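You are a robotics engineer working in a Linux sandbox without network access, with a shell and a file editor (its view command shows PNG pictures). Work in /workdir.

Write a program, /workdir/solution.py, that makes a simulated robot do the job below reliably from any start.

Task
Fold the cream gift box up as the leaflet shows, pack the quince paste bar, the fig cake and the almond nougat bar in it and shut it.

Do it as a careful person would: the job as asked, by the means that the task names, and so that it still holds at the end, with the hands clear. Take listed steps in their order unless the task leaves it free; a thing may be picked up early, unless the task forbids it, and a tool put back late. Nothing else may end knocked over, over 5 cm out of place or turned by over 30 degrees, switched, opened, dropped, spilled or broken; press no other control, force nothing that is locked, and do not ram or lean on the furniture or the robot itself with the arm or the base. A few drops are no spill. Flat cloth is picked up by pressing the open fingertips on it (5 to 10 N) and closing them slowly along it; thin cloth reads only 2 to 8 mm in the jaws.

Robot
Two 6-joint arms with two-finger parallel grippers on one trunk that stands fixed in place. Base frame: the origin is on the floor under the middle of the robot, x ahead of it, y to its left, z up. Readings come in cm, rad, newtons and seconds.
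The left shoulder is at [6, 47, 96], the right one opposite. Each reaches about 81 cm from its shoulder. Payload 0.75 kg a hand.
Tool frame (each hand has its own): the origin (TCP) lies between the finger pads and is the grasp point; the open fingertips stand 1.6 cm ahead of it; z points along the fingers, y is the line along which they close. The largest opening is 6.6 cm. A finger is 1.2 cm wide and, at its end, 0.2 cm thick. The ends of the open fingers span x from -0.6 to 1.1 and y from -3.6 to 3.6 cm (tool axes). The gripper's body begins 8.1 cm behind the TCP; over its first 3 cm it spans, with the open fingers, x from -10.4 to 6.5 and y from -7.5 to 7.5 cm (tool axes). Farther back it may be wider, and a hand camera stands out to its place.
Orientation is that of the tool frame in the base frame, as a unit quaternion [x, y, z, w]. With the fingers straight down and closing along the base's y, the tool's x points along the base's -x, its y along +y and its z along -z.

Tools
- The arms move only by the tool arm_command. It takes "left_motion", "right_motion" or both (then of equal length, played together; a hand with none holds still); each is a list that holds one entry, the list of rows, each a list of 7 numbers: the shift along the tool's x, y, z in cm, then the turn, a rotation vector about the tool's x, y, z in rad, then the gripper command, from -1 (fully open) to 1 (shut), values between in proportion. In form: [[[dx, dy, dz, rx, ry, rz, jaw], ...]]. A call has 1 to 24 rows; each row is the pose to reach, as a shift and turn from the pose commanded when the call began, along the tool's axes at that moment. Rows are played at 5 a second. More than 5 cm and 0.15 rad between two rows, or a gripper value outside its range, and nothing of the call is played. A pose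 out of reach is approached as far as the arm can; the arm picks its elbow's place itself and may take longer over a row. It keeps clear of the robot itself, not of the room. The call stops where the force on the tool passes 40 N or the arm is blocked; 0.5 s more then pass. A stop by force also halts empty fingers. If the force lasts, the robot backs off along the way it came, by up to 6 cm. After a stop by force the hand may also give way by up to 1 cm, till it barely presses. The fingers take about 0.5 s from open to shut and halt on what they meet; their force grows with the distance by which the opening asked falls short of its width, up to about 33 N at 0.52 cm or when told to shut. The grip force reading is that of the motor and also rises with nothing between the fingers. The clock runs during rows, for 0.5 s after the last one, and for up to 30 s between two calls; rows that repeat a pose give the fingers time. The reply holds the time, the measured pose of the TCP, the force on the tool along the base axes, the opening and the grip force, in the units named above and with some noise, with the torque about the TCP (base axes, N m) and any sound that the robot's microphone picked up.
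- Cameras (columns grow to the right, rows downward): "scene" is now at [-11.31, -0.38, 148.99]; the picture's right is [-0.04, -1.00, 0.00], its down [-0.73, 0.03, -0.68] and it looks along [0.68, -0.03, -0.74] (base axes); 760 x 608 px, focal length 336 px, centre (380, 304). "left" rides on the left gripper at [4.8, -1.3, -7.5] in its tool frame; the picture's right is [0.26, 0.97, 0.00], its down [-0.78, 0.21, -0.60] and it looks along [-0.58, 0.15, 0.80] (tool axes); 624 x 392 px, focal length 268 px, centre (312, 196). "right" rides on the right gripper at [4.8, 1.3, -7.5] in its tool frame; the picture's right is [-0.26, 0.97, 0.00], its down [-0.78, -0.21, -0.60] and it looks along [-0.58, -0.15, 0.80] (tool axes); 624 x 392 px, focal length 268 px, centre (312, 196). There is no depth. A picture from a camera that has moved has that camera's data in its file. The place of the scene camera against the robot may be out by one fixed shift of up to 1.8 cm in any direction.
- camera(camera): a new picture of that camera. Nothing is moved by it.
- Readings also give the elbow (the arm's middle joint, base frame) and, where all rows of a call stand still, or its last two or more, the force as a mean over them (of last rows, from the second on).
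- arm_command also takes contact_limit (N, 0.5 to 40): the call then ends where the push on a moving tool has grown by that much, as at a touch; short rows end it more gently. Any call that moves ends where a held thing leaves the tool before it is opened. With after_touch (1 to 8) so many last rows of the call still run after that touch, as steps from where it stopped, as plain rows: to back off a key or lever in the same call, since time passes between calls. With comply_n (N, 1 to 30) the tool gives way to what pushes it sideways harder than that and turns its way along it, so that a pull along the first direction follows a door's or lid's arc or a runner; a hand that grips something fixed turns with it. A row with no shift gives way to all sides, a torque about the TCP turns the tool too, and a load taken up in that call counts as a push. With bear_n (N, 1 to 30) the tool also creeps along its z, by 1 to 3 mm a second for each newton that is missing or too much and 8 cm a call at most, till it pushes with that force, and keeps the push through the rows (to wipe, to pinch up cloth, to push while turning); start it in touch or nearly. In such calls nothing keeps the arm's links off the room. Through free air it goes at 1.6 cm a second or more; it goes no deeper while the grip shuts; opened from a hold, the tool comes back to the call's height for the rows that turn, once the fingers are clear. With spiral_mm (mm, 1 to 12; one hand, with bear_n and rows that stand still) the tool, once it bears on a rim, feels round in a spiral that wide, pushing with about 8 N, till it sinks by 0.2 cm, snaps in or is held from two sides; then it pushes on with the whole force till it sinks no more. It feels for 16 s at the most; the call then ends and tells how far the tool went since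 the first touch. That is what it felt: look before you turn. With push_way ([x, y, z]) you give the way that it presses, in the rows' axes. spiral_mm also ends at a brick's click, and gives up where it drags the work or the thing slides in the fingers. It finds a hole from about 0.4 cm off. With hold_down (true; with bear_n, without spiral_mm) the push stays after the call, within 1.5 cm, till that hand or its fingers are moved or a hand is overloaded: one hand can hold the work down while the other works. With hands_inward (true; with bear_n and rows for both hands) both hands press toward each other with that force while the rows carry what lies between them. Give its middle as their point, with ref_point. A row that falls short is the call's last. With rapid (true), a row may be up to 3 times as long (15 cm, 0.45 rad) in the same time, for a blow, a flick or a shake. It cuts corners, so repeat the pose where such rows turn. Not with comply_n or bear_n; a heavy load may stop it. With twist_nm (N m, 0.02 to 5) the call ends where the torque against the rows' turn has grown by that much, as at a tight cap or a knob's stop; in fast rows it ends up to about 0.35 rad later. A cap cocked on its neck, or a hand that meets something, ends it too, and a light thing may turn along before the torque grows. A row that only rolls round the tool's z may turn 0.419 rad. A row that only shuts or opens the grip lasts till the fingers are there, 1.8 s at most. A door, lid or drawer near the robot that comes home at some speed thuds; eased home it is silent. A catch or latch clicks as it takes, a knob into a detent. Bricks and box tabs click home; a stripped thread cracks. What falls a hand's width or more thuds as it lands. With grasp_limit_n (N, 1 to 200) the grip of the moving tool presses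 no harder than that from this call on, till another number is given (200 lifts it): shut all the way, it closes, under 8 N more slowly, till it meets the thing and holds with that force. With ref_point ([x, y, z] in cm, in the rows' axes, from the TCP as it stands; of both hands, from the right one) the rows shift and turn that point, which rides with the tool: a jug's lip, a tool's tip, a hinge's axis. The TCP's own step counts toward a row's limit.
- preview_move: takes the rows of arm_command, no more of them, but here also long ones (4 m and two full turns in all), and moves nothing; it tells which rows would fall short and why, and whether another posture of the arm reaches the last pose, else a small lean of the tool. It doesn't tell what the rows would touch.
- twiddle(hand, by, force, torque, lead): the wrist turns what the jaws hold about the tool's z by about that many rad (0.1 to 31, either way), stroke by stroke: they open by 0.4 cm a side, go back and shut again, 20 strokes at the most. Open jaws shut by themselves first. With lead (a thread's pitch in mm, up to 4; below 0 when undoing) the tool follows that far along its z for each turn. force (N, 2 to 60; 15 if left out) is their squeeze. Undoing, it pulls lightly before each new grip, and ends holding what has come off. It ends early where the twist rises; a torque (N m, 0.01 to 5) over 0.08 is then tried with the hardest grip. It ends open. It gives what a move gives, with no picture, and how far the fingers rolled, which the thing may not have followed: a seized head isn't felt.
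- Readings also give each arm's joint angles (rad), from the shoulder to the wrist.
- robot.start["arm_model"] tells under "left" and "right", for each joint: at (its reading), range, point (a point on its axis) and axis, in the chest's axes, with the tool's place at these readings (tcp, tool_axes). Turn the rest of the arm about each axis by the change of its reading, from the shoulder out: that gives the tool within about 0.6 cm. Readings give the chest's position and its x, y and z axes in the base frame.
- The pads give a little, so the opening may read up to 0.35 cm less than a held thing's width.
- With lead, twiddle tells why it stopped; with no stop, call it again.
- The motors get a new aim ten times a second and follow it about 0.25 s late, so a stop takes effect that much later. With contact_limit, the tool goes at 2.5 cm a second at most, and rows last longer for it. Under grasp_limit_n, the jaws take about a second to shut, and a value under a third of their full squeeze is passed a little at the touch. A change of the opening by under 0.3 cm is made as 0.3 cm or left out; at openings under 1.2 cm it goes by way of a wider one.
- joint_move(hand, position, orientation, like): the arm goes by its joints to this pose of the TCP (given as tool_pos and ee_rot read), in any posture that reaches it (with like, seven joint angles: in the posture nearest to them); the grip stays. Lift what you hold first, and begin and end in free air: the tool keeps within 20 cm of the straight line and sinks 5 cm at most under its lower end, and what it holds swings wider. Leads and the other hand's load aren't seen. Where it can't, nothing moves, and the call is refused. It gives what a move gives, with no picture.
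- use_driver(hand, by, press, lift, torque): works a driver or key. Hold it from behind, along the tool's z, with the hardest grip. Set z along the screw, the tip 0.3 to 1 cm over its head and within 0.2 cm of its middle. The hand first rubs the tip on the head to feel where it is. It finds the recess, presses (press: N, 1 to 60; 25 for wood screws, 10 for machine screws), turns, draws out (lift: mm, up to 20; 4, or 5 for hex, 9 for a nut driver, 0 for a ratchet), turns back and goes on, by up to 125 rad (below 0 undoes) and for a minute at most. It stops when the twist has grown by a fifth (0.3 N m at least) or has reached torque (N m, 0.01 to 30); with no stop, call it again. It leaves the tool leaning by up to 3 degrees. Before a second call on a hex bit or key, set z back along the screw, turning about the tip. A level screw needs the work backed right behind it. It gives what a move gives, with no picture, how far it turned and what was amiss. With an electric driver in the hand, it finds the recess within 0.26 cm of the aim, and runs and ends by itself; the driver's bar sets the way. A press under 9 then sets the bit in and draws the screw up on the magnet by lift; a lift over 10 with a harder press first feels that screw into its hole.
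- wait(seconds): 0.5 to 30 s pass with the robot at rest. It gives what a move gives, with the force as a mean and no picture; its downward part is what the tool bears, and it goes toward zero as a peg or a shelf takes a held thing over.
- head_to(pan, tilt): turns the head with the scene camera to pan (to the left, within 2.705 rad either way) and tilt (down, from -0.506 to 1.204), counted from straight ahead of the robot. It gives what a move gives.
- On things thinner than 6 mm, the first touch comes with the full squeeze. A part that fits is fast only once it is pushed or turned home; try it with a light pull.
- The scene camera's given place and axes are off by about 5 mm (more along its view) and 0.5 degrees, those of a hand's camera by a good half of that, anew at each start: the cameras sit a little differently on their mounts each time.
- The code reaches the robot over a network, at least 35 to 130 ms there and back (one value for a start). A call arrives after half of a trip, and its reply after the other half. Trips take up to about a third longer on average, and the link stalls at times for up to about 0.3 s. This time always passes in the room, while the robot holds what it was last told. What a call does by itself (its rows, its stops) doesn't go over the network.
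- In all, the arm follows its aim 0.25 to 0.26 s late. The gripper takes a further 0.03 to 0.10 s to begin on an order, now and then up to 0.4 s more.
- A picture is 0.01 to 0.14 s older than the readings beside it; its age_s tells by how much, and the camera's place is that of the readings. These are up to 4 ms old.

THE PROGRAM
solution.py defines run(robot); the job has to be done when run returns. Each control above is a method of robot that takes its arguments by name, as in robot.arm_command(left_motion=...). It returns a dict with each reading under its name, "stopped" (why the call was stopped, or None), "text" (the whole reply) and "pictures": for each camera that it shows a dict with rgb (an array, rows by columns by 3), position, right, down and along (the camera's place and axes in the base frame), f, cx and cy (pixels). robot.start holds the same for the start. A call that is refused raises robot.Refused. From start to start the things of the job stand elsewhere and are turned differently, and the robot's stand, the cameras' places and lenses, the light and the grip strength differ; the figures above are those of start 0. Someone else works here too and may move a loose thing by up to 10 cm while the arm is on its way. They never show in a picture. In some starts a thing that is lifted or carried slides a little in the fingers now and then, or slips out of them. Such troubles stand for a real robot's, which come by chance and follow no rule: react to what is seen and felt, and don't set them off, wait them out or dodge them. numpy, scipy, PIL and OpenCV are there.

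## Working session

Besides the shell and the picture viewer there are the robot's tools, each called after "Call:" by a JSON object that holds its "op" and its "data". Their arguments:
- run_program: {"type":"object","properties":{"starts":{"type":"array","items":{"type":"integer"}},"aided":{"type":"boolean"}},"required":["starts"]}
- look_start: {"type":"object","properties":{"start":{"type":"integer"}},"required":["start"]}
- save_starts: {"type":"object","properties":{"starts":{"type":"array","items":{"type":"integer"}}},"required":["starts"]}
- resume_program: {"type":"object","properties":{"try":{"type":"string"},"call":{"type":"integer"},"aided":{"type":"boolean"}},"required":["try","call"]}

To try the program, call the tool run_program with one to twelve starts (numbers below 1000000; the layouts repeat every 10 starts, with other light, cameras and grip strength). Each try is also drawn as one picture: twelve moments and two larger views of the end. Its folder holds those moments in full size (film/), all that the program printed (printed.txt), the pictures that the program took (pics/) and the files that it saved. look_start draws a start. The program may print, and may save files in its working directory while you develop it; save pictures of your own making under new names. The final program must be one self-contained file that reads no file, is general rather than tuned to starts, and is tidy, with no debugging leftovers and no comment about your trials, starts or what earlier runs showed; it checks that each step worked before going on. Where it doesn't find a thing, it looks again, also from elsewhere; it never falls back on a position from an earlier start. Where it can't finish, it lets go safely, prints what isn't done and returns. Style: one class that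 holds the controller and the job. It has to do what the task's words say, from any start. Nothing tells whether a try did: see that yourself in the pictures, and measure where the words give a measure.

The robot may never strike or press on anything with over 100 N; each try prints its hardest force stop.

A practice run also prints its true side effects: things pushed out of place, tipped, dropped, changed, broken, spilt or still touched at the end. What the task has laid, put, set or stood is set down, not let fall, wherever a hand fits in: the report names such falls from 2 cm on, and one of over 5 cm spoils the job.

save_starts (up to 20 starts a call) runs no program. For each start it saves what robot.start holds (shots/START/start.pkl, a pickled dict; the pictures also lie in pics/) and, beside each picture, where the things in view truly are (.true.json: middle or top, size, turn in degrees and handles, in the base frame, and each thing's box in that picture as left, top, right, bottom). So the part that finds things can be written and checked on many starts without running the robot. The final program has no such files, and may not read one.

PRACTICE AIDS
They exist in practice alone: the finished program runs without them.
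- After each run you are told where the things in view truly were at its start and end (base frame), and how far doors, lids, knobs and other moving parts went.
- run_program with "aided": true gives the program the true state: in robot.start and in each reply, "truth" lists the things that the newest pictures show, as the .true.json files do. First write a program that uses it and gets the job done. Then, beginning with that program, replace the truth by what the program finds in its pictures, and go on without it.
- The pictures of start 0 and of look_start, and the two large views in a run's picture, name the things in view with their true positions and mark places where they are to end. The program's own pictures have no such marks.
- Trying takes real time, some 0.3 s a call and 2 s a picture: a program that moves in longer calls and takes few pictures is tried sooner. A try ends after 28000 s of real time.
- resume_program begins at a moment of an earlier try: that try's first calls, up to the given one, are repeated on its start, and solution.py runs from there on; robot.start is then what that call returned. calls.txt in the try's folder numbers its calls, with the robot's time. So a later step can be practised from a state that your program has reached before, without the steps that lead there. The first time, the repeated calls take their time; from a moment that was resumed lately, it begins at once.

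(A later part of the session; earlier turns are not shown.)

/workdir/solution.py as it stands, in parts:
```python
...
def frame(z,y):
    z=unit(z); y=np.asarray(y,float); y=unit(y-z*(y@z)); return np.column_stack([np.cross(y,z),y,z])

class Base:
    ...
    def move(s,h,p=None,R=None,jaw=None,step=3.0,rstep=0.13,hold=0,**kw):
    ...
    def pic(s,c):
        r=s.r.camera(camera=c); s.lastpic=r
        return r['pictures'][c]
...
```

```bash
cd /workdir; ls -R runs/002_start0 | head -80; head -90 runs/002_start0/printed.txt | cut -c1-400; cat runs/002_start0/calls.txt | cut -c1-200
```

```text
runs/002_start0:
calls.txt
film
film.png
pics
printed.txt
solution.py

runs/002_start0/film:
00_0s.png
01_6s.png
02_6s.png
03_6s.png
04_6s.png
05_11s.png
06_11s.png
07_18s.png
08_18s.png
09_23s.png
10_23s.png
11_25s.png

runs/002_start0/pics:
000_left.json
000_left.png
000_right.json
000_right.png
000_scene.json
000_scene.png
005_scene.json
005_scene.png
007_left.json
007_left.png
009_left.json
009_left.png
012_left.json
012_left.png
017_right.json
017_right.png
019_right.json
019_right.png
021_right.json
021_right.png
024_right.json
024_right.png
026_right.json
026_right.png
['Refused', 'start']
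[{"name": "cream gift box", "centre": [48.4, -1.8, 74.1], "size": [20.6, 11.5, 0.3], "yaw": 120.0, "tilt": 0, "foot_top_z": [74.0, 74.3]}, {"name": "quince paste bar", "centre": [39.9, 30.3, 75.0], "s
right cmd [ 35. -35. 104.] err [ 0.17 -0.04 -0.35] [ 0.3  0.6 -0.1] F [8.0, 3.9, 3.1] t 2.6 [] 1.97
t: 2.6
left_tool_pos: [35.68, 21.71, 104.91]
left_ee_rot: [0.002, 1.0, 0.005, -0.005]
left_contact_force: [0.3, 0.1, -0.2]
left_torque: [-0.07, 0.02, 0.01]
left_gripper_width: 6.61
left_grip_force: 0.2
left_joint angles: [0.705, 0.112, 0.0, 1.468, 0.0, 1.578, 0.702]
left_elbow: [13.1, 41.0, 125.1]
right_tool_pos: [35.17, -35.04, 103.65]
right_ee_rot: [0.001, 1.0, 0.003, -0.005]
right_contact_force: [8.0, 3.9, 3.1]
right_torque: [-0.18, 0.19, 0.0]
right_gripper_width: 6.61
right_grip_force: 0.0
right_joint angles: [0.382, -0.136, 0.0, 1.803, 0.01, 1.484, 0.382]
right_elbow: [7.69, -46.3, 126.5]
right joints allow a turn about the tool's z of: [2.618, -3.316]
chest position: [0.0, 0.01, 96.01]
chest axes: [[1.0, 0.0, 0.0], [0.0, 1.0, 0.0], [0.0, 0.0, 1.0]]
head pan, tilt: [-0.04, 0.826]
left cmd [ 35.  40. 104.] err [-0.01 -0.14 -0.31] [-0.1  0.8  0.2] F [6.7, -2.1, 2.6] t 4.5 [] 1.35
t: 5.7
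left_tool_pos: [34.96, 39.87, 103.66]
left_ee_rot: [-0.001, 1.0, -0.002, -0.005]
left_contact_force: [6.6, -2.1, 2.2]
left_torque: [0.11, 0.19, 0.01]
left_gripper_width: 6.61
left_grip_force: 0.0
left_joint angles: [0.237, -0.19, 0.0, 1.861, 0.005, 1.482, 0.237]
left_elbow: [6.2, 47.01, 126.58]
right_tool_pos: [35.16, -35.03, 103.63]
right_ee_rot: [0.0, 1.0, 0.003, -0.005]
right_contact_force: [5.2, 2.1, 2.2]
right_torque: [-0.14, 0.14, 0.0]
right_gripper_width: 6.61
right_grip_force: 0.0
right_joint angles: [0.382, -0.136, 0.0, 1.805, 0.012, 1.482, 0.38]
right_elbow: [7.69, -46.3, 126.5]
chest position: [0.0, 0.01, 96.01]
chest axes: [[1.0, 0.0, 0.0], [0.0, 1.0, 0.0], [0.0, 0.0, 1.0]]
head pan, tilt: [0.0, 0.899]
taken
left cmd [45. 14. 98.] err [-0.27  0.21  0.21] [-0.2  0.5  0.1] F [-3.4, 5.7, -0.6] t 8.3 [] 1.52
left cmd [52. 14. 92.] err [-0.18  0.25  0.19] [-0.  -0.2  0.4] F [-5.3, 5.0, 1.7] t 9.7 [] 0.82
left cmd [56. 14. 90.] err [-0.18  0.13  0.03] [-0.  -0.4 -0.3] F [-6.1, 5.6, 0.9] t 10.8 [] 0.61
left cmd [ 40.  20. 104.] err [-0.04  0.03 -0.93] [1.  0.6 0. ] F [2.1, -1.8, -4.7] t 13.0 [] 1.32
left cmd [ 35.  40. 104.] err [ 0.11  0.15 -0.18] [0.  0.3 0.2] F [6.5, -2.2, 2.6] t 15.0 [] 1.18
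right cmd [38. -3. 95.] err [-0.19 -3.57  1.4 ] [ 0.8 -4.6 -0.4] F [-5.0, -5.5, -0.5] t 17.9 [] 1.75
['cream gift box', 'quince paste bar', 'cream gift box inside', 'fig cake', 'almond nougat bar', 'cream gift box back wall', 'cream gift box lid', 'cream gift box right lid wing', 'cream gift box right back ear', 'cream gift box tuck flap', 'cream gift box left lid wing', 'cream gift box left back ear', 'cream gift box right outer wall', 'cream gift box right wall top', 'cream gift box left outer 
{'name': 'cream gift box', 'centre': [48.4, -1.8, 74.1], 'size': [20.6, 11.5, 0.3], 'yaw': 120.0, 'tilt': 0, 'foot_top_z': [74.0, 74.3]}
{'name': 'quince paste bar', 'centre': [39.9, 30.3, 75.0], 'size': [7.8, 4.2, 2.1], 'yaw': 85.0, 'tilt': 0, 'foot_top_z': [74.0, 76.1]}
{'name': 'cream gift box inside', 'top': [48.1, -2.0, 74.3], 'size': [16.2, 8.8], 'yaw': 120.0}
{'name': 'fig cake', 'centre': [51.2, 41.6, 75.0], 'size': [7.8, 4.2, 2.1], 'yaw': -37.0, 'tilt': 0, 'foot_top_z': [74.0, 76.1]}
{'name': 'almond nougat bar', 'centre': [66.9, -39.6, 75.0], 'size': [7.8, 4.2, 2.1], 'yaw': 100.0, 'tilt': 0, 'foot_top_z': [74.0, 76.1]}
{'name': 'cream gift box back wall', 'centre': [41.2, -6.1, 74.1], 'moves': 'turns', 'axis': [-0.51, 0.86, 0.0], 'pivot': [43.5, -4.7, 74.1], 'now': -0.0, 'shut_open': [90.0, 0.0]}
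{'name': 'cream gift box lid', 'centre': [34.1, -10.2, 74.1], 'moves': 'turns', 'axis': [-0.51, 0.86, 0.0], 'pivot': [38.9, -7.4, 74.1], 'now': -0.0, 'shut_open': [90.0, 0.0]}
{'name': 'cream gift box right lid wing', 'centre': [28.3, -0.7, 74.1], 'handles': [[26.4, 0.1, 74.1]], 'moves': 'turns', 'axis': [0.86, 0.51, 0.0], 'pivot': [29.6, -2.2, 74.1], 'now': 0.0, 'shut_open': [90.0, 0.0]}
{'name': 'cream gift box right back ear', 'centre': [35.0, 4.8, 74.1], 'handles': [[34.3, 6.7, 74.1]], 'moves': 'turns', 'axis': [0.86, 0.51, 0.0], 'pivot': [36.1, 2.5, 74.1], 'now': 0.0, 'shut_open': [90.0, 0.0]}
{'name': 'cream gift box tuck flap', 'centre': [27.3, -14.2, 74.1], 'handles': [[26.0, -15.0, 74.1]], 'moves': 'turns', 'axis': [-0.51, 0.86, 0.0], 'pivot': [29.3, -13.1, 74.1], 'now': -0.0, 'shut_open': [90.0, 0.0]}
{'name': 'cream gift box left lid wing', 'centre': [39.6, -19.9, 74.1], 'handles': [[39.3, -22.0, 74.1]], 'moves': 'turns', 'axis': [-0.86, -0.51, 0.0], 'pivot': [38.9, -18.1, 74.1], 'now': 0.0, 'shut_open': [90.0, 0.0]}
{'name': 'cream gift box left back ear', 'centre': [47.6, -16.8, 74.1], 'handles': [[49.0, -18.4, 74.1]], 'moves': 'turns', 'axis': [-0.86, -0.51, 0.0], 'pivot': [46.2, -14.7, 74.1], 'now': 0.0, 'shut_open': [90.0, 0.0]}
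{'name': 'cream gift box right outer wall', 'centre': [41.8, 9.4, 74.1], 'moves': 'turns', 'axis': [0.86, 0.51, 0.0], 'pivot': [43.2, 7.1, 74.1], 'now': 0.0, 'shut_open': [90.0, 0.0]}
{'name': 'cream gift box right wall top', 'centre': [40.3, 12.0, 74.1], 'moves': 'turns', 'axis': [0.86, 0.51, 0.0], 'pivot': [40.5, 11.7, 74.1], 'now': 0.0, 'shut_open': [90.0, 0.0]}
{'name': 'cream gift box left outer wall', 'centre': [55.0, -13.0, 74.1], 'moves': 'turns', 'axis': [-0.86, -0.51, 0.0], 'pivot': [53.7, -10.7, 74.1], 'now': -0.0, 'shut_open': [90.0, 0.0]}
{'name': 'cream gift box front wall', 'centre': [55.7, 2.4, 74.1], 'moves': 'turns', 'axis': [0.51, -0.86, 0.0], 'pivot': [53.4, 1.1, 74.1], 'now': 0.0, 'shut_open': [90.0, 0.0]}
right cmd [40.  8. 85.] err [ -2.24 -14.59  10.68] [ 0.2 -3.6 -0.3] F [-3.7, -2.3, 0.0] t 18.8 [] 0.53
['cream gift box', 'quince paste bar', 'cream gift box inside', 'fig cake', 'almond nougat bar', 'cream gift box back wall', 'cream gift box lid', 'cream gift box right lid wing', 'cream gift box right back ear', 'cream gift box tuck flap', 'cream gift box left lid wing', 'cream gift box left back ear', 'cream gift box right outer wall', 'cream gift box right wall top', 'cream gift box left outer 
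{'name': 'cream gift box', 'centre': [48.4, -1.8, 74.1], 'size': [20.6, 11.5, 0.3], 'yaw': 120.0, 'tilt': 0, 'foot_top_z': [74.0, 74.3]}
{'name': 'quince paste bar', 'centre': [39.9, 30.3, 75.0], 'size': [7.8, 4.2, 2.1], 'yaw': 85.0, 'tilt': 0, 'foot_top_z': [74.0, 76.1]}
{'name': 'cream gift box inside', 'top': [48.1, -2.0, 74.3], 'size': [16.2, 8.8], 'yaw': 120.0}
{'name': 'fig cake', 'centre': [51.2, 41.6, 75.0], 'size': [7.8, 4.2, 2.1], 'yaw': -37.0, 'tilt': 0, 'foot_top_z': [74.0, 76.1]}
{'name': 'almond nougat bar', 'centre': [66.9, -39.6, 75.0], 'size': [7.8, 4.2, 2.1], 'yaw': 100.0, 'tilt': 0, 'foot_top_z': [74.0, 76.1]}
{'name': 'cream gift box back wall', 'centre': [41.2, -6.1, 74.1], 'moves': 'turns', 'axis': [-0.51, 0.86, 0.0], 'pivot': [43.5, -4.7, 74.1], 'now': -0.0, 'shut_open': [90.0, 0.0]}
{'name': 'cream gift box lid', 'centre': [34.1, -10.2, 74.1], 'moves': 'turns', 'axis': [-0.51, 0.86, 0.0], 'pivot': [38.9, -7.4, 74.1], 'now': -0.0, 'shut_open': [90.0, 0.0]}
{'name': 'cream gift box right lid wing', 'centre': [28.3, -0.7, 74.1], 'handles': [[26.4, 0.1, 74.1]], 'moves': 'turns', 'axis': [0.86, 0.51, 0.0], 'pivot': [29.6, -2.2, 74.1], 'now': 0.0, 'shut_open': [90.0, 0.0]}
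{'name': 'cream gift box right back ear', 'centre': [35.0, 4.8, 74.1], 'handles': [[34.3, 6.7, 74.1]], 'moves': 'turns', 'axis': [0.86, 0.51, 0.0], 'pivot': [36.1, 2.5, 74.1], 'now': 0.0, 'shut_open': [90.0, 0.0]}
{'name': 'cream gift box tuck flap', 'centre': [27.3, -14.2, 74.1], 'handles': [[26.0, -15.0, 74.1]], 'moves': 'turns', 'axis': [-0.51, 0.86, 0.0], 'pivot': [29.3, -13.1, 74.1], 'now': -0.0, 'shut_open': [90.0, 0.0]}
{'name': 'cream gift box left lid wing', 'centre': [39.6, -19.9, 74.1], 'handles': [[39.3, -22.0, 74.1]], 'moves': 'turns', 'axis': [-0.86, -0.51, 0.0], 'pivot': [38.9, -18.1, 74.1], 'now': 0.0, 'shut_open': [90.0, 0.0]}
{'name': 'cream gift box left back ear', 'centre': [47.6, -16.8, 74.1], 'handles': [[49.0, -18.4, 74.1]], 'moves': 'turns', 'axis': [-0.86, -0.51, 0.0], 'pivot': [46.2, -14.7, 74.1], 'now': 0.0, 'shut_open': [90.0, 0.0]}
{'name': 'cream gift box right outer wall', 'centre': [41.8, 9.4, 74.1], 'moves': 'turns', 'axis': [0.86, 0.51, 0.0], 'pivot': [43.2, 7.1, 74.1], 'now': 0.0, 'shut_open': [90.0, 0.0]}
{'name': 'cream gift box right wall top', 'centre': [40.3, 12.0, 74.1], 'moves': 'turns', 'axis': [0.86, 0.51, 0.0], 'pivot': [40.5, 11.7, 74.1], 'now': 0.0, 'shut_open': [90.0, 0.0]}
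{'name': 'cream gift box left outer wall', 'centre': [55.0, -13.0, 74.1], 'moves': 'turns', 'axis': [-0.86, -0.51, 0.0], 'pivot': [53.7, -10.7, 74.1], 'now': -0.0, 'shut_open': [90.0, 0.0]}
{'name': 'cream gift box front wall', 'centre': [55.7, 2.4, 74.1], 'moves': 'turns', 'axis': [0.51, -0.86, 0.0], 'pivot': [53.4, 1.1, 74.1], 'now': 0.0, 'shut_open': [90.0, 0.0]}
right cmd [ 45. -13.  85.] err [ -2.35 -14.67  10.11] [ 0.4 -2.8 -0.5] F [13.7, 6.4, -0.3] t 21.1 [] 1.47
['cream gift box', 'quince paste bar', 'cream gift box inside', 'fig cake', 'almond nougat bar', 'cream gift box left lid wing', 'cream gift box left back ear', 'cream gift box left inner wall', 'cream gift box left wall top', 'cream gift box left outer wall', 'cream gift box lid', 'cream gift box tuck flap', 'cream gift box back wall', 'cream gift box left front ear', 'cream gift box right lid wi
{'name': 'cream gift box', 'centre': [48.4, -1.8, 74.1], 'size': [20.6, 11.5, 0.3], 'yaw': 120.0, 'tilt': 0, 'foot_top_z': [74.0, 74.3]}
1 2.6 s arm_command
2 4.5 s arm_command
3 5.7 s head_to
4 5.7 s camera
5 8.3 s arm_command
6 8.4 s camera
7 9.7 s arm_command
8 9.8 s camera
9 10.8 s arm_command
10 10.8 s camera
11 13.0 s arm_command
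12 15.0 s arm_command
13 17.9 s arm_command
14 18.0 s camera
15 18.8 s arm_command
16 18.8 s camera
17 21.1 s arm_command
18 21.2 s camera
19 22.9 s arm_command
20 23.0 s camera
21 25.2 s arm_command
22 25.2 s camera
```

View /workdir/runs/002_start0/film.png

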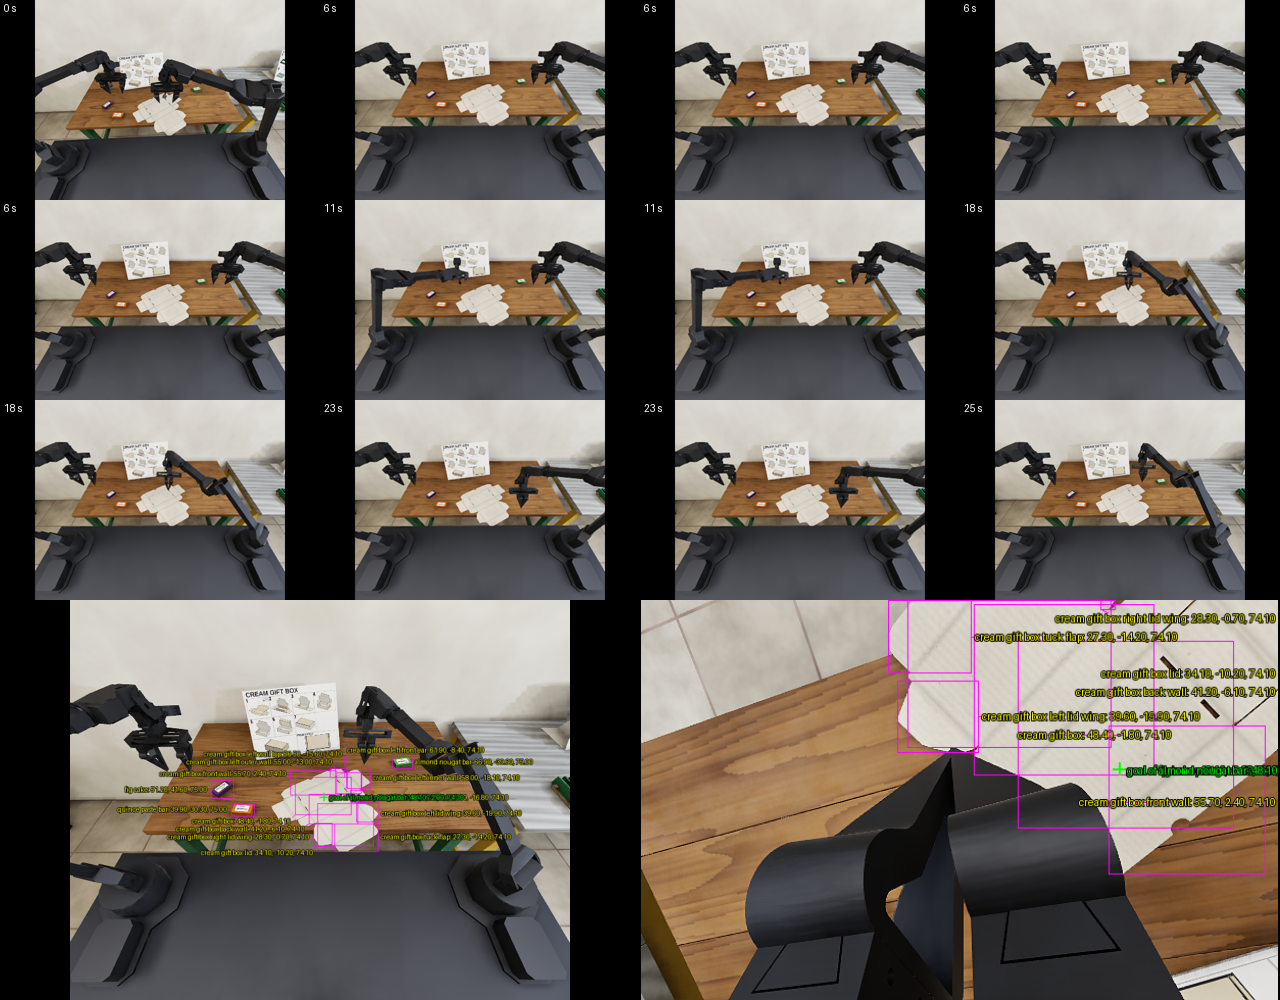

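```bash
cd /workdir; python3 -c "
from PIL import Image
ims=[Image.open(f'runs/002_start0/pics/{n}_left.png').rotate(180) for n in ['007','009','012']]+[Image.open('runs/002_start0/pics/017_right.png').rotate(180)]
M=Image.new('RGB',(1248,784))
for i,im in enumerate(ims): M.paste(im,((i%2)*624,(i//2)*392))
M.save('v/a.png')"
```

```text
(no output)
```

View /workdir/v/a.png

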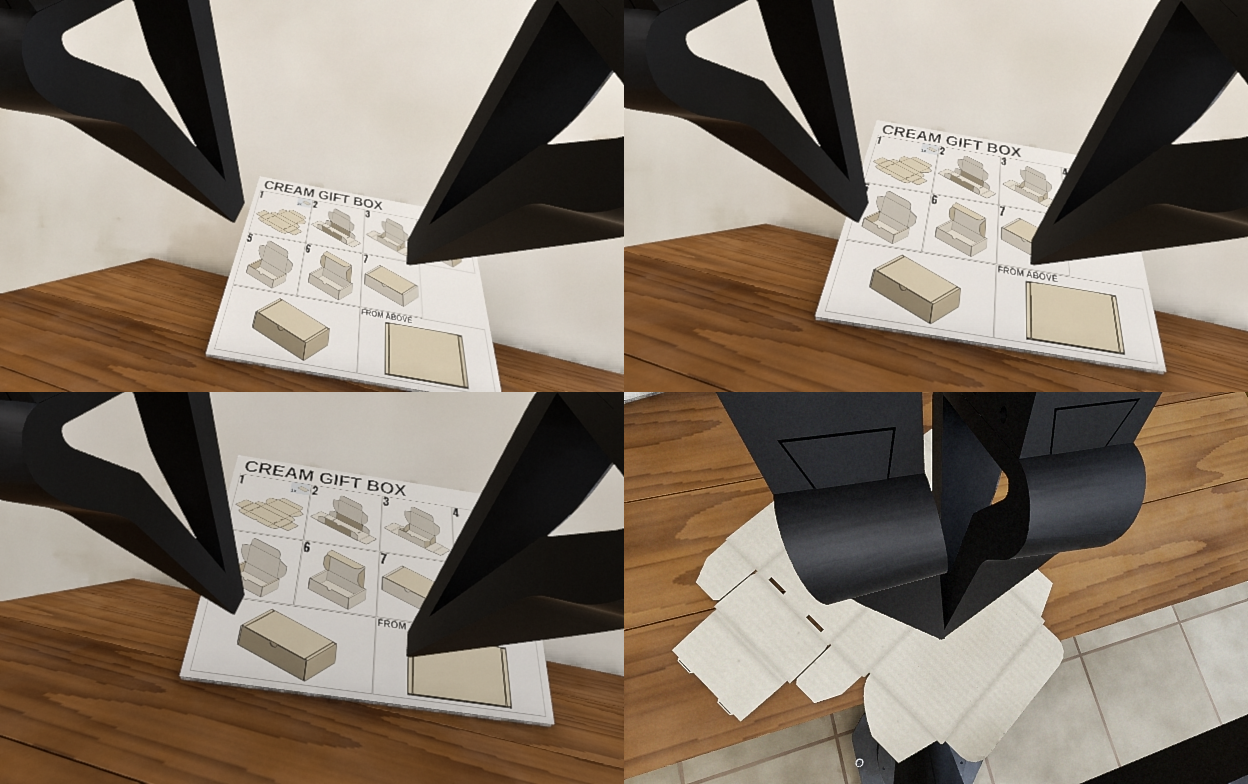

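```bash
cd /workdir; pip list 2>/dev/null | head -40; cat > dev/geo.py <<'EOF'
import numpy as np, json
from PIL import Image
def load(path):
    c=json.load(open(path+'.json')); c={k:(np.array(v) if isinstance(v,list) else v) for k,v in c.items()}
    c['rgb']=np.array(Image.open(path+'.png').convert('RGB')); return c
def ray(c,u,v): 
    d=c['along']+c['right']*(u-c['cx'])/c['f']+c['down']*(v-c['cy'])/c['f']; return d/np.linalg.norm(d)
def onz(c,u,v,z=74.0):
    d=ray(c,u,v); return c['position']+d*(z-c['position'][2])/d[2]
def proj(c,P):
    d=np.asarray(P,float)-c['position']; z=d@c['along']
    return np.stack([c['cx']+c['f']*(d@c['right'])/z, c['cy']+c['f']*(d@c['down'])/z],-1)
def tri(obs):
    A=np.zeros((3,3)); b=np.zeros(3)
    for c,u,v in obs:
        d=ray(c,u,v); M=np.eye(3)-np.outer(d,d); A+=M; b+=M@c['position']
    return np.linalg.solve(A,b)
EOF
python3 -c "
import sys; sys.path.insert(0,'dev')
from geo import *
c=load('runs/002_start0/pics/012_left'); a=load('runs/002_start0/pics/007_left'); s=load('runs/002_start0/pics/005_scene')
f=lambda u,v:(623-u,391-v)
print(onz(c,*f(181,678-392)), onz(c,*f(553,723-392)))
print(tri([(c,*f(239,456-392)),(a,*f(260,177))]))
"

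```

```text
[72.03271543 29.30964687 74.        ] [ 84.03795195 -16.0899833   74.        ]
[ 85.04879434  31.62839364 101.47651023]
```

View /workdir/runs/002_start0/pics/005_scene.png

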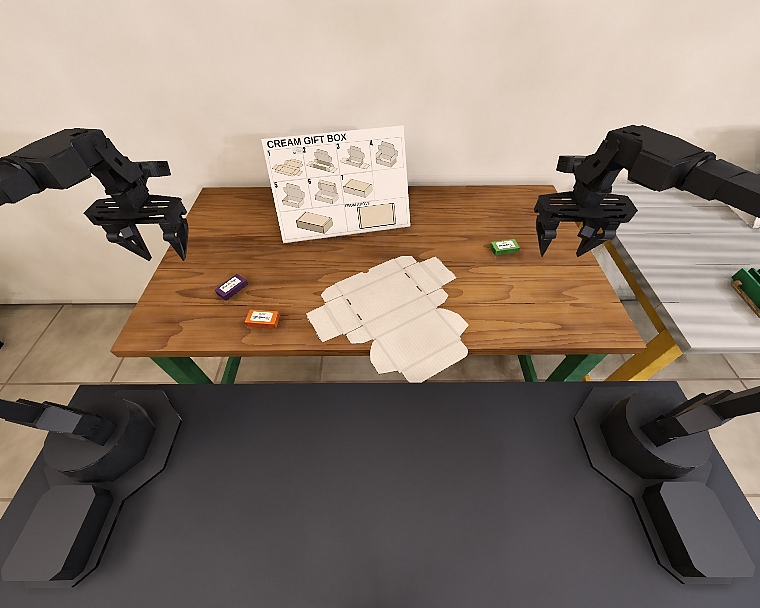

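```bash
cd /workdir; cat > dev/e2.py <<'EOF'
def run(robot):
    b=Base(robot)
    D=frame([0,0,-1],[0,1,0])
    def Rz(a): return Rot.from_rotvec([0,0,np.radians(a)]).as_matrix()
    def Ry(a): return Rot.from_rotvec([0,np.radians(a),0]).as_matrix()
    b.move('right',[30,-35,104],D)
    for p,pitch,yaw in [((68,25,101),45,0),((76,24,99),45,0),((70,13,101),45,-5),((71,3,100),55,-20),((68,22,92),45,0),((68,10,92),50,-10)]:
        b.move('left',p,Rz(yaw)@Ry(-pitch)@D)
        b.pic('left')
    b.move('left',[40,20,104],D)
    for p in [(33,8,92),(32,14,82),(38,14,82),(25,0,86)]:
        b.move('left',p,D)
        b.pic('left')
    # fingers seen by the other hand
    b.move('left',(36,12,100),D)
    b.move('right',(36,-12,98),Rz(90)@Ry(-55)@D)
    b.pic('right')
    b.move('left',jaw=1,hold=3)
    b.pic('right')
    b.move('left',R=Rz(-90)@D)
    b.pic('right')
    b.move('left',jaw=-1,hold=3)
    b.pic('right')
    b.pic('scene')
EOF
cat dev/base.py dev/e2.py > solution.py
```

```text
(no output)
```

Call:
{"op": "run_program", "data": {"starts": [0]}}

```text
start 0: the program ran to its end; ended at 35 s after 32 calls; force stops 0; side effects: none; picture: runs/003_start0/film.png
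truly, at the start (base frame, cm): cream gift box middle [48.4, -1.8, 74.1], turned 120.0 degrees; quince paste bar middle [39.9, 30.3, 75.0], turned 85.0 degrees; cream gift box inside top [48.1, -2.0, 74.3], turned 120.0 degrees; fig cake middle [51.2, 41.6, 75.0], turned -37.0 degrees; almond nougat bar middle [66.9, -39.6, 75.0], turned 100.0 degrees; cream gift box right lid wing middle [28.3, -0.7, 74.1], turned to 0.0 degrees (shut 90.0, open 0.0); cream gift box lid middle [34.1, -10.2, 74.1], turned to -0.0 degrees (shut 90.0, open 0.0); cream gift box tuck flap middle [27.3, -14.2, 74.1], turned to -0.0 degrees (shut 90.0, open 0.0); cream gift box right inner wall middle [38.9, 14.5, 74.1], turned to 0.0 degrees (shut 90.0, open 0.0); cream gift box right wall top middle [40.3, 12.0, 74.1], turned to 0.0 degrees (shut 90.0, open 0.0); cream gift box right back ear middle [35.0, 4.8, 74.1], turned to 0.0 degrees (shut 90.0, open 0.0); cream gift box back wall middle [41.2, -6.1, 74.1], turned to -0.0 degrees (shut 90.0, open 0.0); cream gift box right outer wall middle [41.8, 9.4, 74.1], turned to 0.0 degrees (shut 90.0, open 0.0); cream gift box right front ear middle [49.2, 13.2, 74.1], turned to -0.0 degrees (shut 90.0, open 0.0); cream gift box left lid wing middle [39.6, -19.9, 74.1], turned to 0.0 degrees (shut 90.0, open 0.0); cream gift box left back ear middle [47.6, -16.8, 74.1], turned to 0.0 degrees (shut 90.0, open 0.0)
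truly, at the end (base frame, cm): cream gift box middle [48.4, -1.8, 74.1], turned 120.0 degrees; quince paste bar middle [39.9, 30.3, 75.0], turned 85.0 degrees; cream gift box inside top [48.1, -2.0, 74.3], turned 120.0 degrees; fig cake middle [51.2, 41.6, 75.0], turned -37.0 degrees; almond nougat bar middle [66.9, -39.6, 75.0], turned 100.0 degrees; cream gift box lid middle [34.1, -10.2, 74.1], turned to -0.0 degrees (shut 90.0, open 0.0); cream gift box back wall middle [41.2, -6.1, 74.1], turned to -0.0 degrees (shut 90.0, open 0.0); cream gift box tuck flap middle [27.3, -14.2, 74.1], turned to -0.0 degrees (shut 90.0, open 0.0); cream gift box left lid wing middle [39.6, -19.9, 74.1], turned to 0.0 degrees (shut 90.0, open 0.0); cream gift box left back ear middle [47.6, -16.8, 74.1], turned to 0.0 degrees (shut 90.0, open 0.0); cream gift box right lid wing middle [28.3, -0.7, 74.1], turned to 0.0 degrees (shut 90.0, open 0.0); cream gift box right back ear middle [35.0, 4.8, 74.1], turned to 0.0 degrees (shut 90.0, open 0.0); cream gift box left outer wall middle [55.0, -13.0, 74.1], turned to -0.0 degrees (shut 90.0, open 0.0); cream gift box left wall top middle [56.5, -15.6, 74.1], turned to 0.0 degrees (shut 90.0, open 0.0); cream gift box right outer wall middle [41.8, 9.4, 74.1], turned to 0.0 degrees (shut 90.0, open 0.0); cream gift box left inner wall middle [58.0, -18.1, 74.1], turned to 0.0 degrees (shut 90.0, open 0.0)
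truly, parts that move: cream gift box right lid wing turns from 90 (shut) to 0 (open) degrees: 0 at the start, 0 to 0 on the way, 0 at the end; cream gift box lid turns from 90 (shut) to 0 (open) degrees: -0 at the start, -0 to -0 on the way, -0 at the end; cream gift box tuck flap turns from 90 (shut) to 0 (open) degrees: -0 at the start, -0 to -0 on the way, -0 at the end; cream gift box right inner wall turns from 90 (shut) to 0 (open) degrees: 0 at the start, 0 to 0 on the way, 0 at the end; cream gift box right wall top turns from 90 (shut) to 0 (open) degrees: 0 at the start, 0 to 0 on the way, 0 at the end; cream gift box right back ear turns from 90 (shut) to 0 (open) degrees: 0 at the start, 0 to 0 on the way, 0 at the end; cream gift box back wall turns from 90 (shut) to 0 (open) degrees: -0 at the start, -0 to -0 on the way, -0 at the end; cream gift box right outer wall turns from 90 (shut) to 0 (open) degrees: 0 at the start, 0 to 0 on the way, 0 at the end
right cmd [ 30. -35. 104.] err [ 0.21 -0.03 -0.23] [0.7 0.6 0. ] F [6.6, 3.9, 3.3] t 2.6 [] 1.34
left cmd [ 68.  25. 101.] err [-0.15 -0.14 -0.32] [-0.1  1.   0.1] F [-10.4, 4.4, -1.0] t 5.3 [] 1.43
left cmd [76. 24. 99.] err [-2.7   0.27  0.51] [-0.4  0.3 -0. ] F [-6.3, 2.8, 0.3] t 6.7 [] 0.7
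left cmd [ 70.  13. 101.] err [-3.05  0.06  0.7 ] [-0.   0.2 -0.3] F [-7.3, 5.5, -1.5] t 8.3 [] 0.96
left cmd [ 71.   3. 100.] err [-3.89  9.64  1.51] [ 2.1  9.4 14. ] F [-2.5, 3.1, 0.9] t 9.4 [] 0.54
left cmd [68. 22. 92.] err [-9.56  8.32  2.09] [ 2.3 10.1 13.7] F [9.9, -5.7, -1.9] t 11.6 [] 1.16
left cmd [68. 10. 92.] err [-6.95  8.81  2.37] [ 1.7  9.3 13.7] F [-9.2, 6.8, -0.4] t 13.0 [] 0.83
left cmd [ 40.  20. 104.] err [-5.56  1.51  6.36] [ 2.3  8.9 13.7] F [4.1, -2.8, -0.8] t 15.8 [] 1.48
left cmd [33.  8. 92.] err [-4.89  1.04  7.86] [ 2.5  8.6 13.6] F [-4.2, 6.3, -1.4] t 17.8 [] 1.08
left cmd [32. 14. 82.] err [-7.47  0.19  7.76] [ 3.   8.7 13.9] F [5.2, -7.4, -1.4] t 19.2 [] 0.75
left cmd [38. 14. 82.] err [-7.92  1.73  7.54] [ 1.8  8.6 13.9] F [-4.6, 4.9, -0.6] t 20.3 [] 0.53
left cmd [25.  0. 86.] err [-3.39 -0.79  8.46] [ 2.2  8.2 13.5] F [-3.3, 10.2, -0.2] t 22.3 [] 1.0
left cmd [ 36.  12. 100.] err [-4.51  0.81  6.23] [ 3.1  9.3 14. ] F [1.4, -1.8, -4.5] t 24.6 [] 1.09
right cmd [ 36. -12.  98.] err [-0.32 -0.14 -0.07] [0.2 0.1 0.3] F [-7.1, -4.3, -1.1] t 27.9 [] 1.86
left cmd [ 36.  12. 100.] err [-4.52  0.82  6.43] [ 2.9  9.2 13.8] F [-0.3, -1.9, -3.1] t 29.8 [] 0.88
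left cmd [ 36.  12. 100.] err [-4.5   0.86  6.85] [ 2.8  9.1 13.9] F [3.9, -6.2, 3.2] t 33.2 [] 1.71
left cmd [ 36.  12. 100.] err [-4.5   0.82  6.83] [ 2.6  9.1 13.7] F [6.0, -7.9, 3.3] t 35.1 [] 0.97
```

```bash
cd /workdir; cat > dev/mont.py <<'EOF'
import sys,glob
from PIL import Image, ImageDraw
# usage: mont.py out cols scale files...
def mont(out,files,cols=2,scale=1.0,rot=True,crop=None):
    ims=[]
    for f in files:
        im=Image.open(f).convert('RGB')
        if rot and ('left' in f or 'right' in f): im=im.rotate(180)
        if crop and ('scene' in f or 'film' in f): im=im.crop(crop)
        ims.append((f,im))
    W=int(624*scale); H=int(392*scale)
    M=Image.new('RGB',(W*cols,H*((len(ims)+cols-1)//cols)))
    for i,(f,im) in enumerate(ims):
        k=min(W/im.width,H/im.height); im=im.resize((int(im.width*k),int(im.height*k)),Image.LANCZOS)
        ImageDraw.Draw(im).text((3,3),f.split('/')[-1],fill=(255,0,0))
        M.paste(im,((i%cols)*W,(i//cols)*H))
    M.save(out)
if __name__=='__main__':
    mont(sys.argv[1],sys.argv[4:],int(sys.argv[2]),float(sys.argv[3]))
EOF
ls runs/003_start0/pics/*.png | xargs -n1 basename | tr '\n' ' '; python3 dev/mont.py v/a.png 2 1 $(ls runs/003_start0/pics/*.png | sed -n '4,7p'); python3 dev/mont.py v/b.png 2 1 $(ls runs/003_start0/pics/*.png | sed -n '11,12p;14,17p')
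```

```text
000_left.png 000_right.png 000_scene.png 004_left.png 006_left.png 008_left.png 010_left.png 013_left.png 015_left.png 019_left.png 021_left.png 023_left.png 025_left.png 029_right.png 032_right.png 034_right.png 037_right.png 038_scene.png 
```

View /workdir/v/a.png

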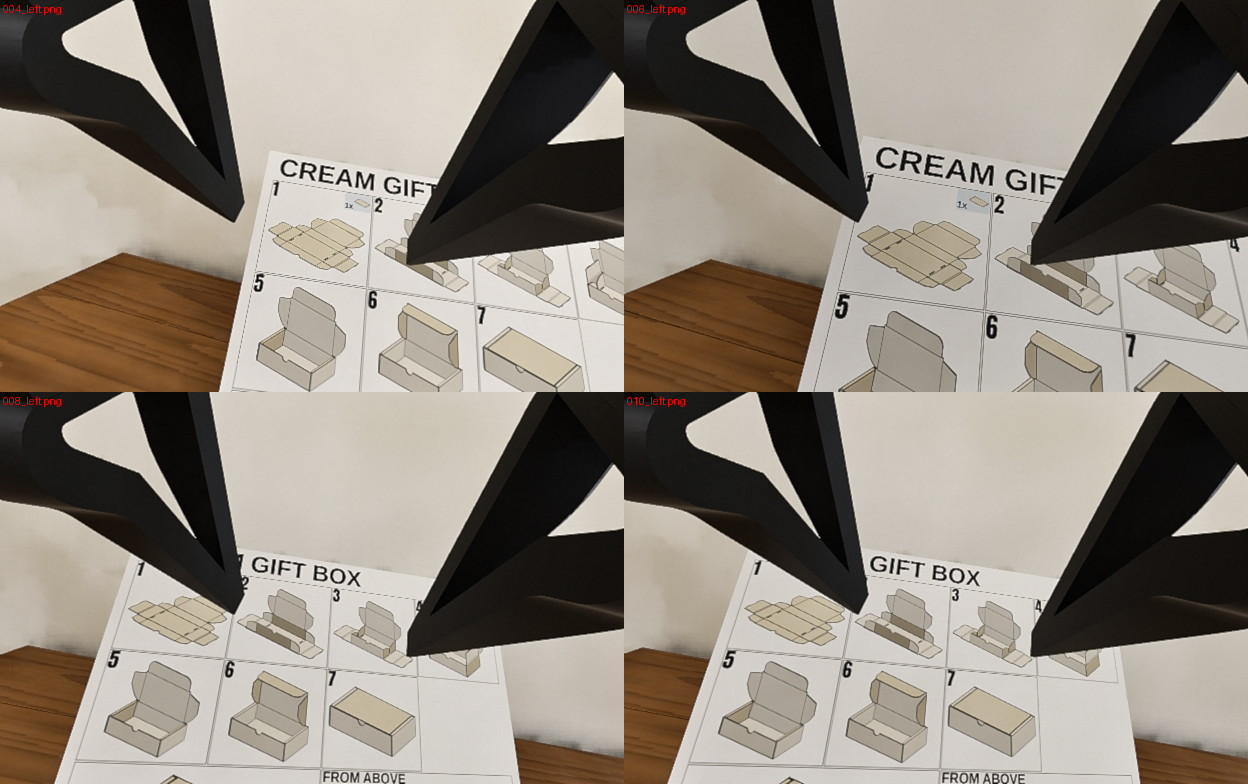

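View /workdir/v/b.png

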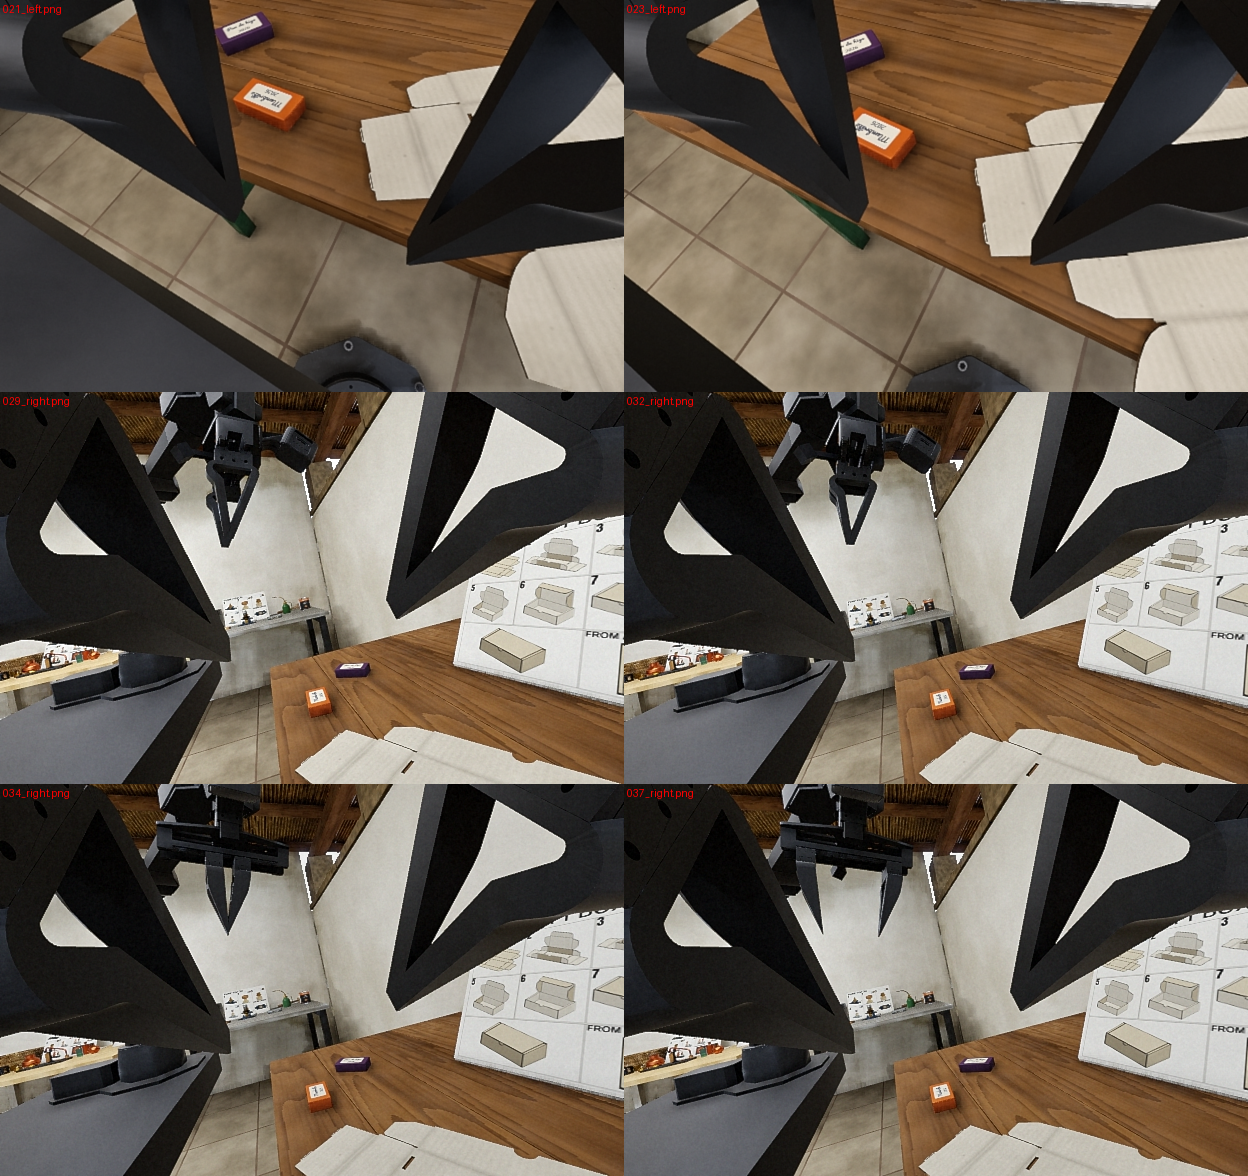

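```bash
cd /workdir; python3 -c "
from PIL import Image
P='runs/003_start0/pics/'
M=Image.new('RGB',(1300,1000))
a=Image.open(P+'013_left.png').rotate(180); M.paste(a.resize((624,392)),(0,0))
a=Image.open(P+'004_left.png').rotate(180).crop((470,230,624,320)); M.paste(a.resize((616,360),Image.LANCZOS),(650,0))
for i,n in enumerate(['032','034','037']):
    a=Image.open(P+n+'_right.png').rotate(180).crop((160,0,320,170)).point(lambda v:int(255*(v/255)**0.5)); M.paste(a.resize((432,459),Image.LANCZOS),(432*i,420))
M.save('v/a.png')"
```

```text
(no output)
```

View /workdir/v/a.png

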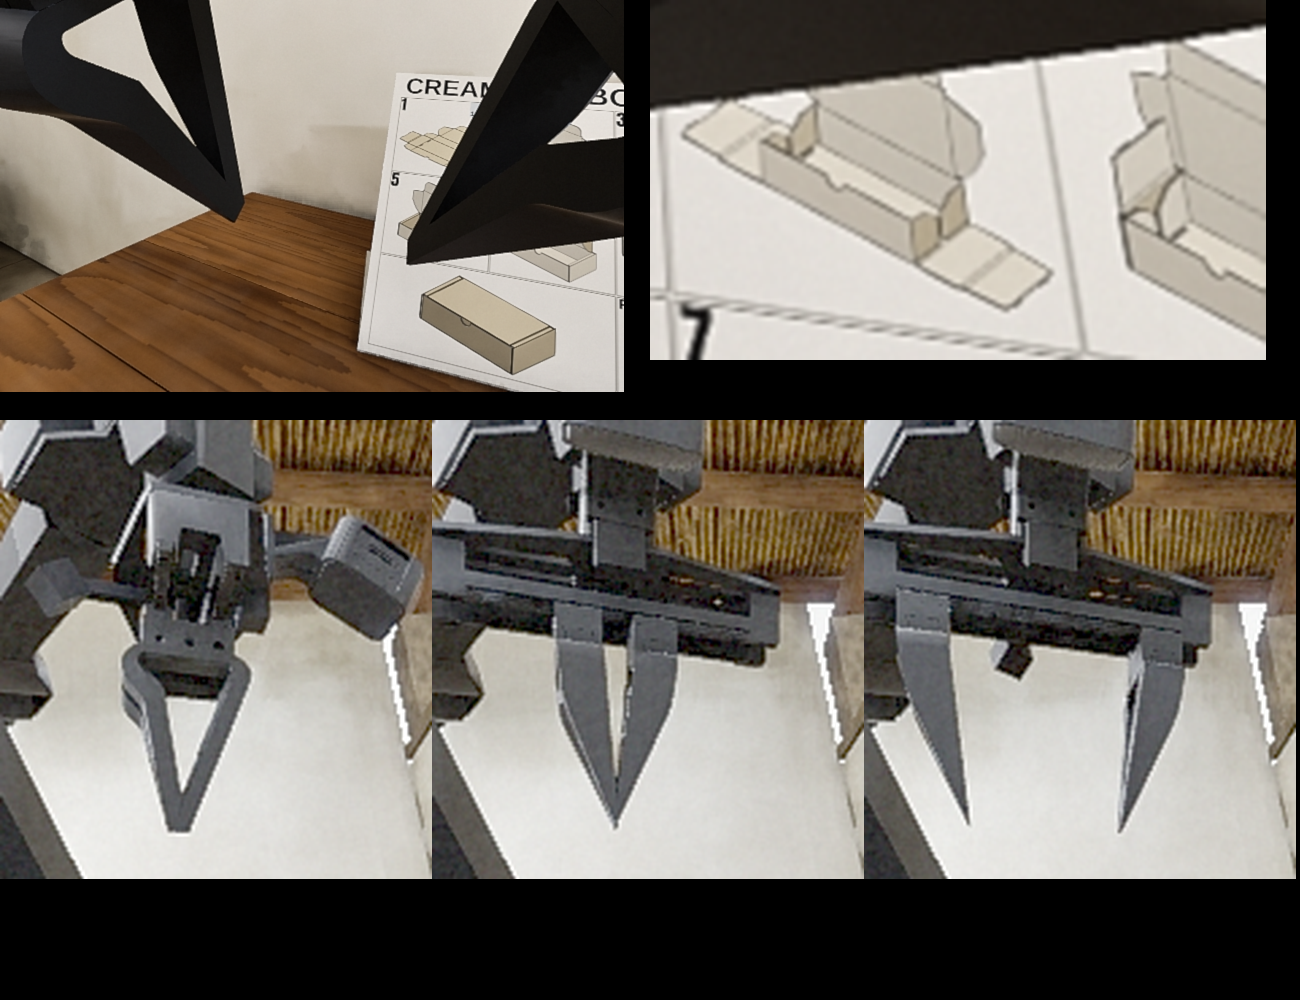

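```bash
cd /workdir; cat > dev/t1.py <<'EOF'
import sys; sys.path.insert(0,'dev')
from geo import *
import cv2
s=load('runs/002_start0/pics/005_scene'); l=load('runs/003_start0/pics/021_left')
f=lambda u,v:(623-u,391-v)
for z in (78,80,82,83.3,85):
    print(z,onz(s,380,382.5,z).round(1),onz(s,92,383,z).round(1),onz(s,678,381,z).round(1),onz(l,*f(0,170),z).round(1),onz(l,*f(335,391),z).round(1))
def rect(c,ctr,yaw,z=74.2,S=25):
    a=np.radians(yaw); U=np.array([np.cos(a),np.sin(a),0]); V=np.array([-np.sin(a),np.cos(a),0])
    uu,vv=np.meshgrid(np.arange(-24*S,24*S)/S,np.arange(29*S,-13*S,-1)/S)
    P=np.array([*ctr,z])+uu[...,None]*U+vv[...,None]*V
    q=proj(c,P).astype(np.float32)
    return cv2.remap(c['rgb'],q[...,0],q[...,1],cv2.INTER_CUBIC)
c=load('shots/1/pics/000_scene')
im=rect(c,(47.6,-7.7),72)
Image.fromarray(im).save('v/a.png')
import json
for s in range(10):
    T={}
    for cc in ['scene','left','right']:
        for t in json.load(open(f'shots/{s}/pics/000_{cc}.true.json'))['things']: T.setdefault(t['name'],t)
    b=T['cream gift box']; a=np.radians(b['yaw']); M=np.array([[np.cos(a),np.sin(a)],[-np.sin(a),np.cos(a)]])
    for n,t in T.items():
        if 'pivot' in t:
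            globals().setdefault('A',{}).setdefault(n,[]).append([*M@(np.array(t['pivot'][:2])-b['centre'][:2]),*M@(np.array(t['centre'][:2])-b['centre'][:2]),*(M@(np.array(t.get('handles',[[0,0]])[0][:2])-b['centre'][:2]) if 'handles' in t else (0,0))])
for n,v in sorted(A.items()): print(n[15:].ljust(18),np.mean(v,0).round(2),len(v))
EOF
python3 dev/t1.py
```

```text
78 [21.4 -0.  78. ] [21.3 64.9 78. ] [ 21.8 -67.5  78. ] [19.  50.2 78. ] [19.1 11.1 78. ]
80 [20.5 -0.  80. ] [20.4 63.1 80. ] [ 20.8 -65.6  80. ] [19.2 46.3 80. ] [19.3 11.1 80. ]
82 [19.6 -0.  82. ] [19.5 61.2 82. ] [ 19.9 -63.6  82. ] [19.5 42.3 82. ] [19.5 11.2 82. ]
83.3 [18.9 -0.  83.3] [18.9 60.  83.3] [ 19.3 -62.4  83.3] [19.6 39.8 83.3] [19.7 11.2 83.3]
85 [18.1 -0.  85. ] [18.  58.5 85. ] [ 18.4 -60.8  85. ] [19.8 36.5 85. ] [19.9 11.3 85. ]
back wall          [ 0.    5.73 -0.03  8.41  0.    0.  ] 10
front wall         [-0.02 -5.79 -0.02 -8.39  0.    0.  ] 5
left back ear      [ -9.99   8.46 -12.52   8.25 -14.56   7.84] 8
left front ear     [-10.    -8.49 -12.51  -8.3  -14.57  -7.9 ] 6
left inner wall    [-1.633e+01  2.000e-02 -1.893e+01  1.000e-02 -2.075e+01  3.000e-02] 7
left lid wing      [ -9.22  16.45 -11.15  16.75 -12.82  18.02] 8
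left outer wall    [-10.33  -0.03 -13.01  -0.02   0.     0.  ] 7
left wall top      [-1.565e+01  1.000e-02 -1.601e+01 -0.000e+00  0.000e+00  0.000e+00] 7
lid                [-0.04 11.03 -0.06 16.63  0.    0.  ] 7
right back ear     [ 9.96  8.48 12.5   8.28 14.53  7.88] 8
right front ear    [ 9.98 -8.48 12.49 -8.27 14.52 -7.89] 4
right inner wall   [16.29  0.03 18.9   0.05 20.76  0.05] 6
right lid wing     [ 9.16 16.5  11.08 16.81 12.77 18.05] 8
right outer wall   [10.34  0.03 12.98  0.05  0.    0.  ] 8
right wall top     [1.563e+01 1.000e-02 1.598e+01 2.000e-02 0.000e+00 0.000e+00] 8
tuck flap          [-0.19 22.24 -0.18 24.51 -0.2  26.03] 3
```

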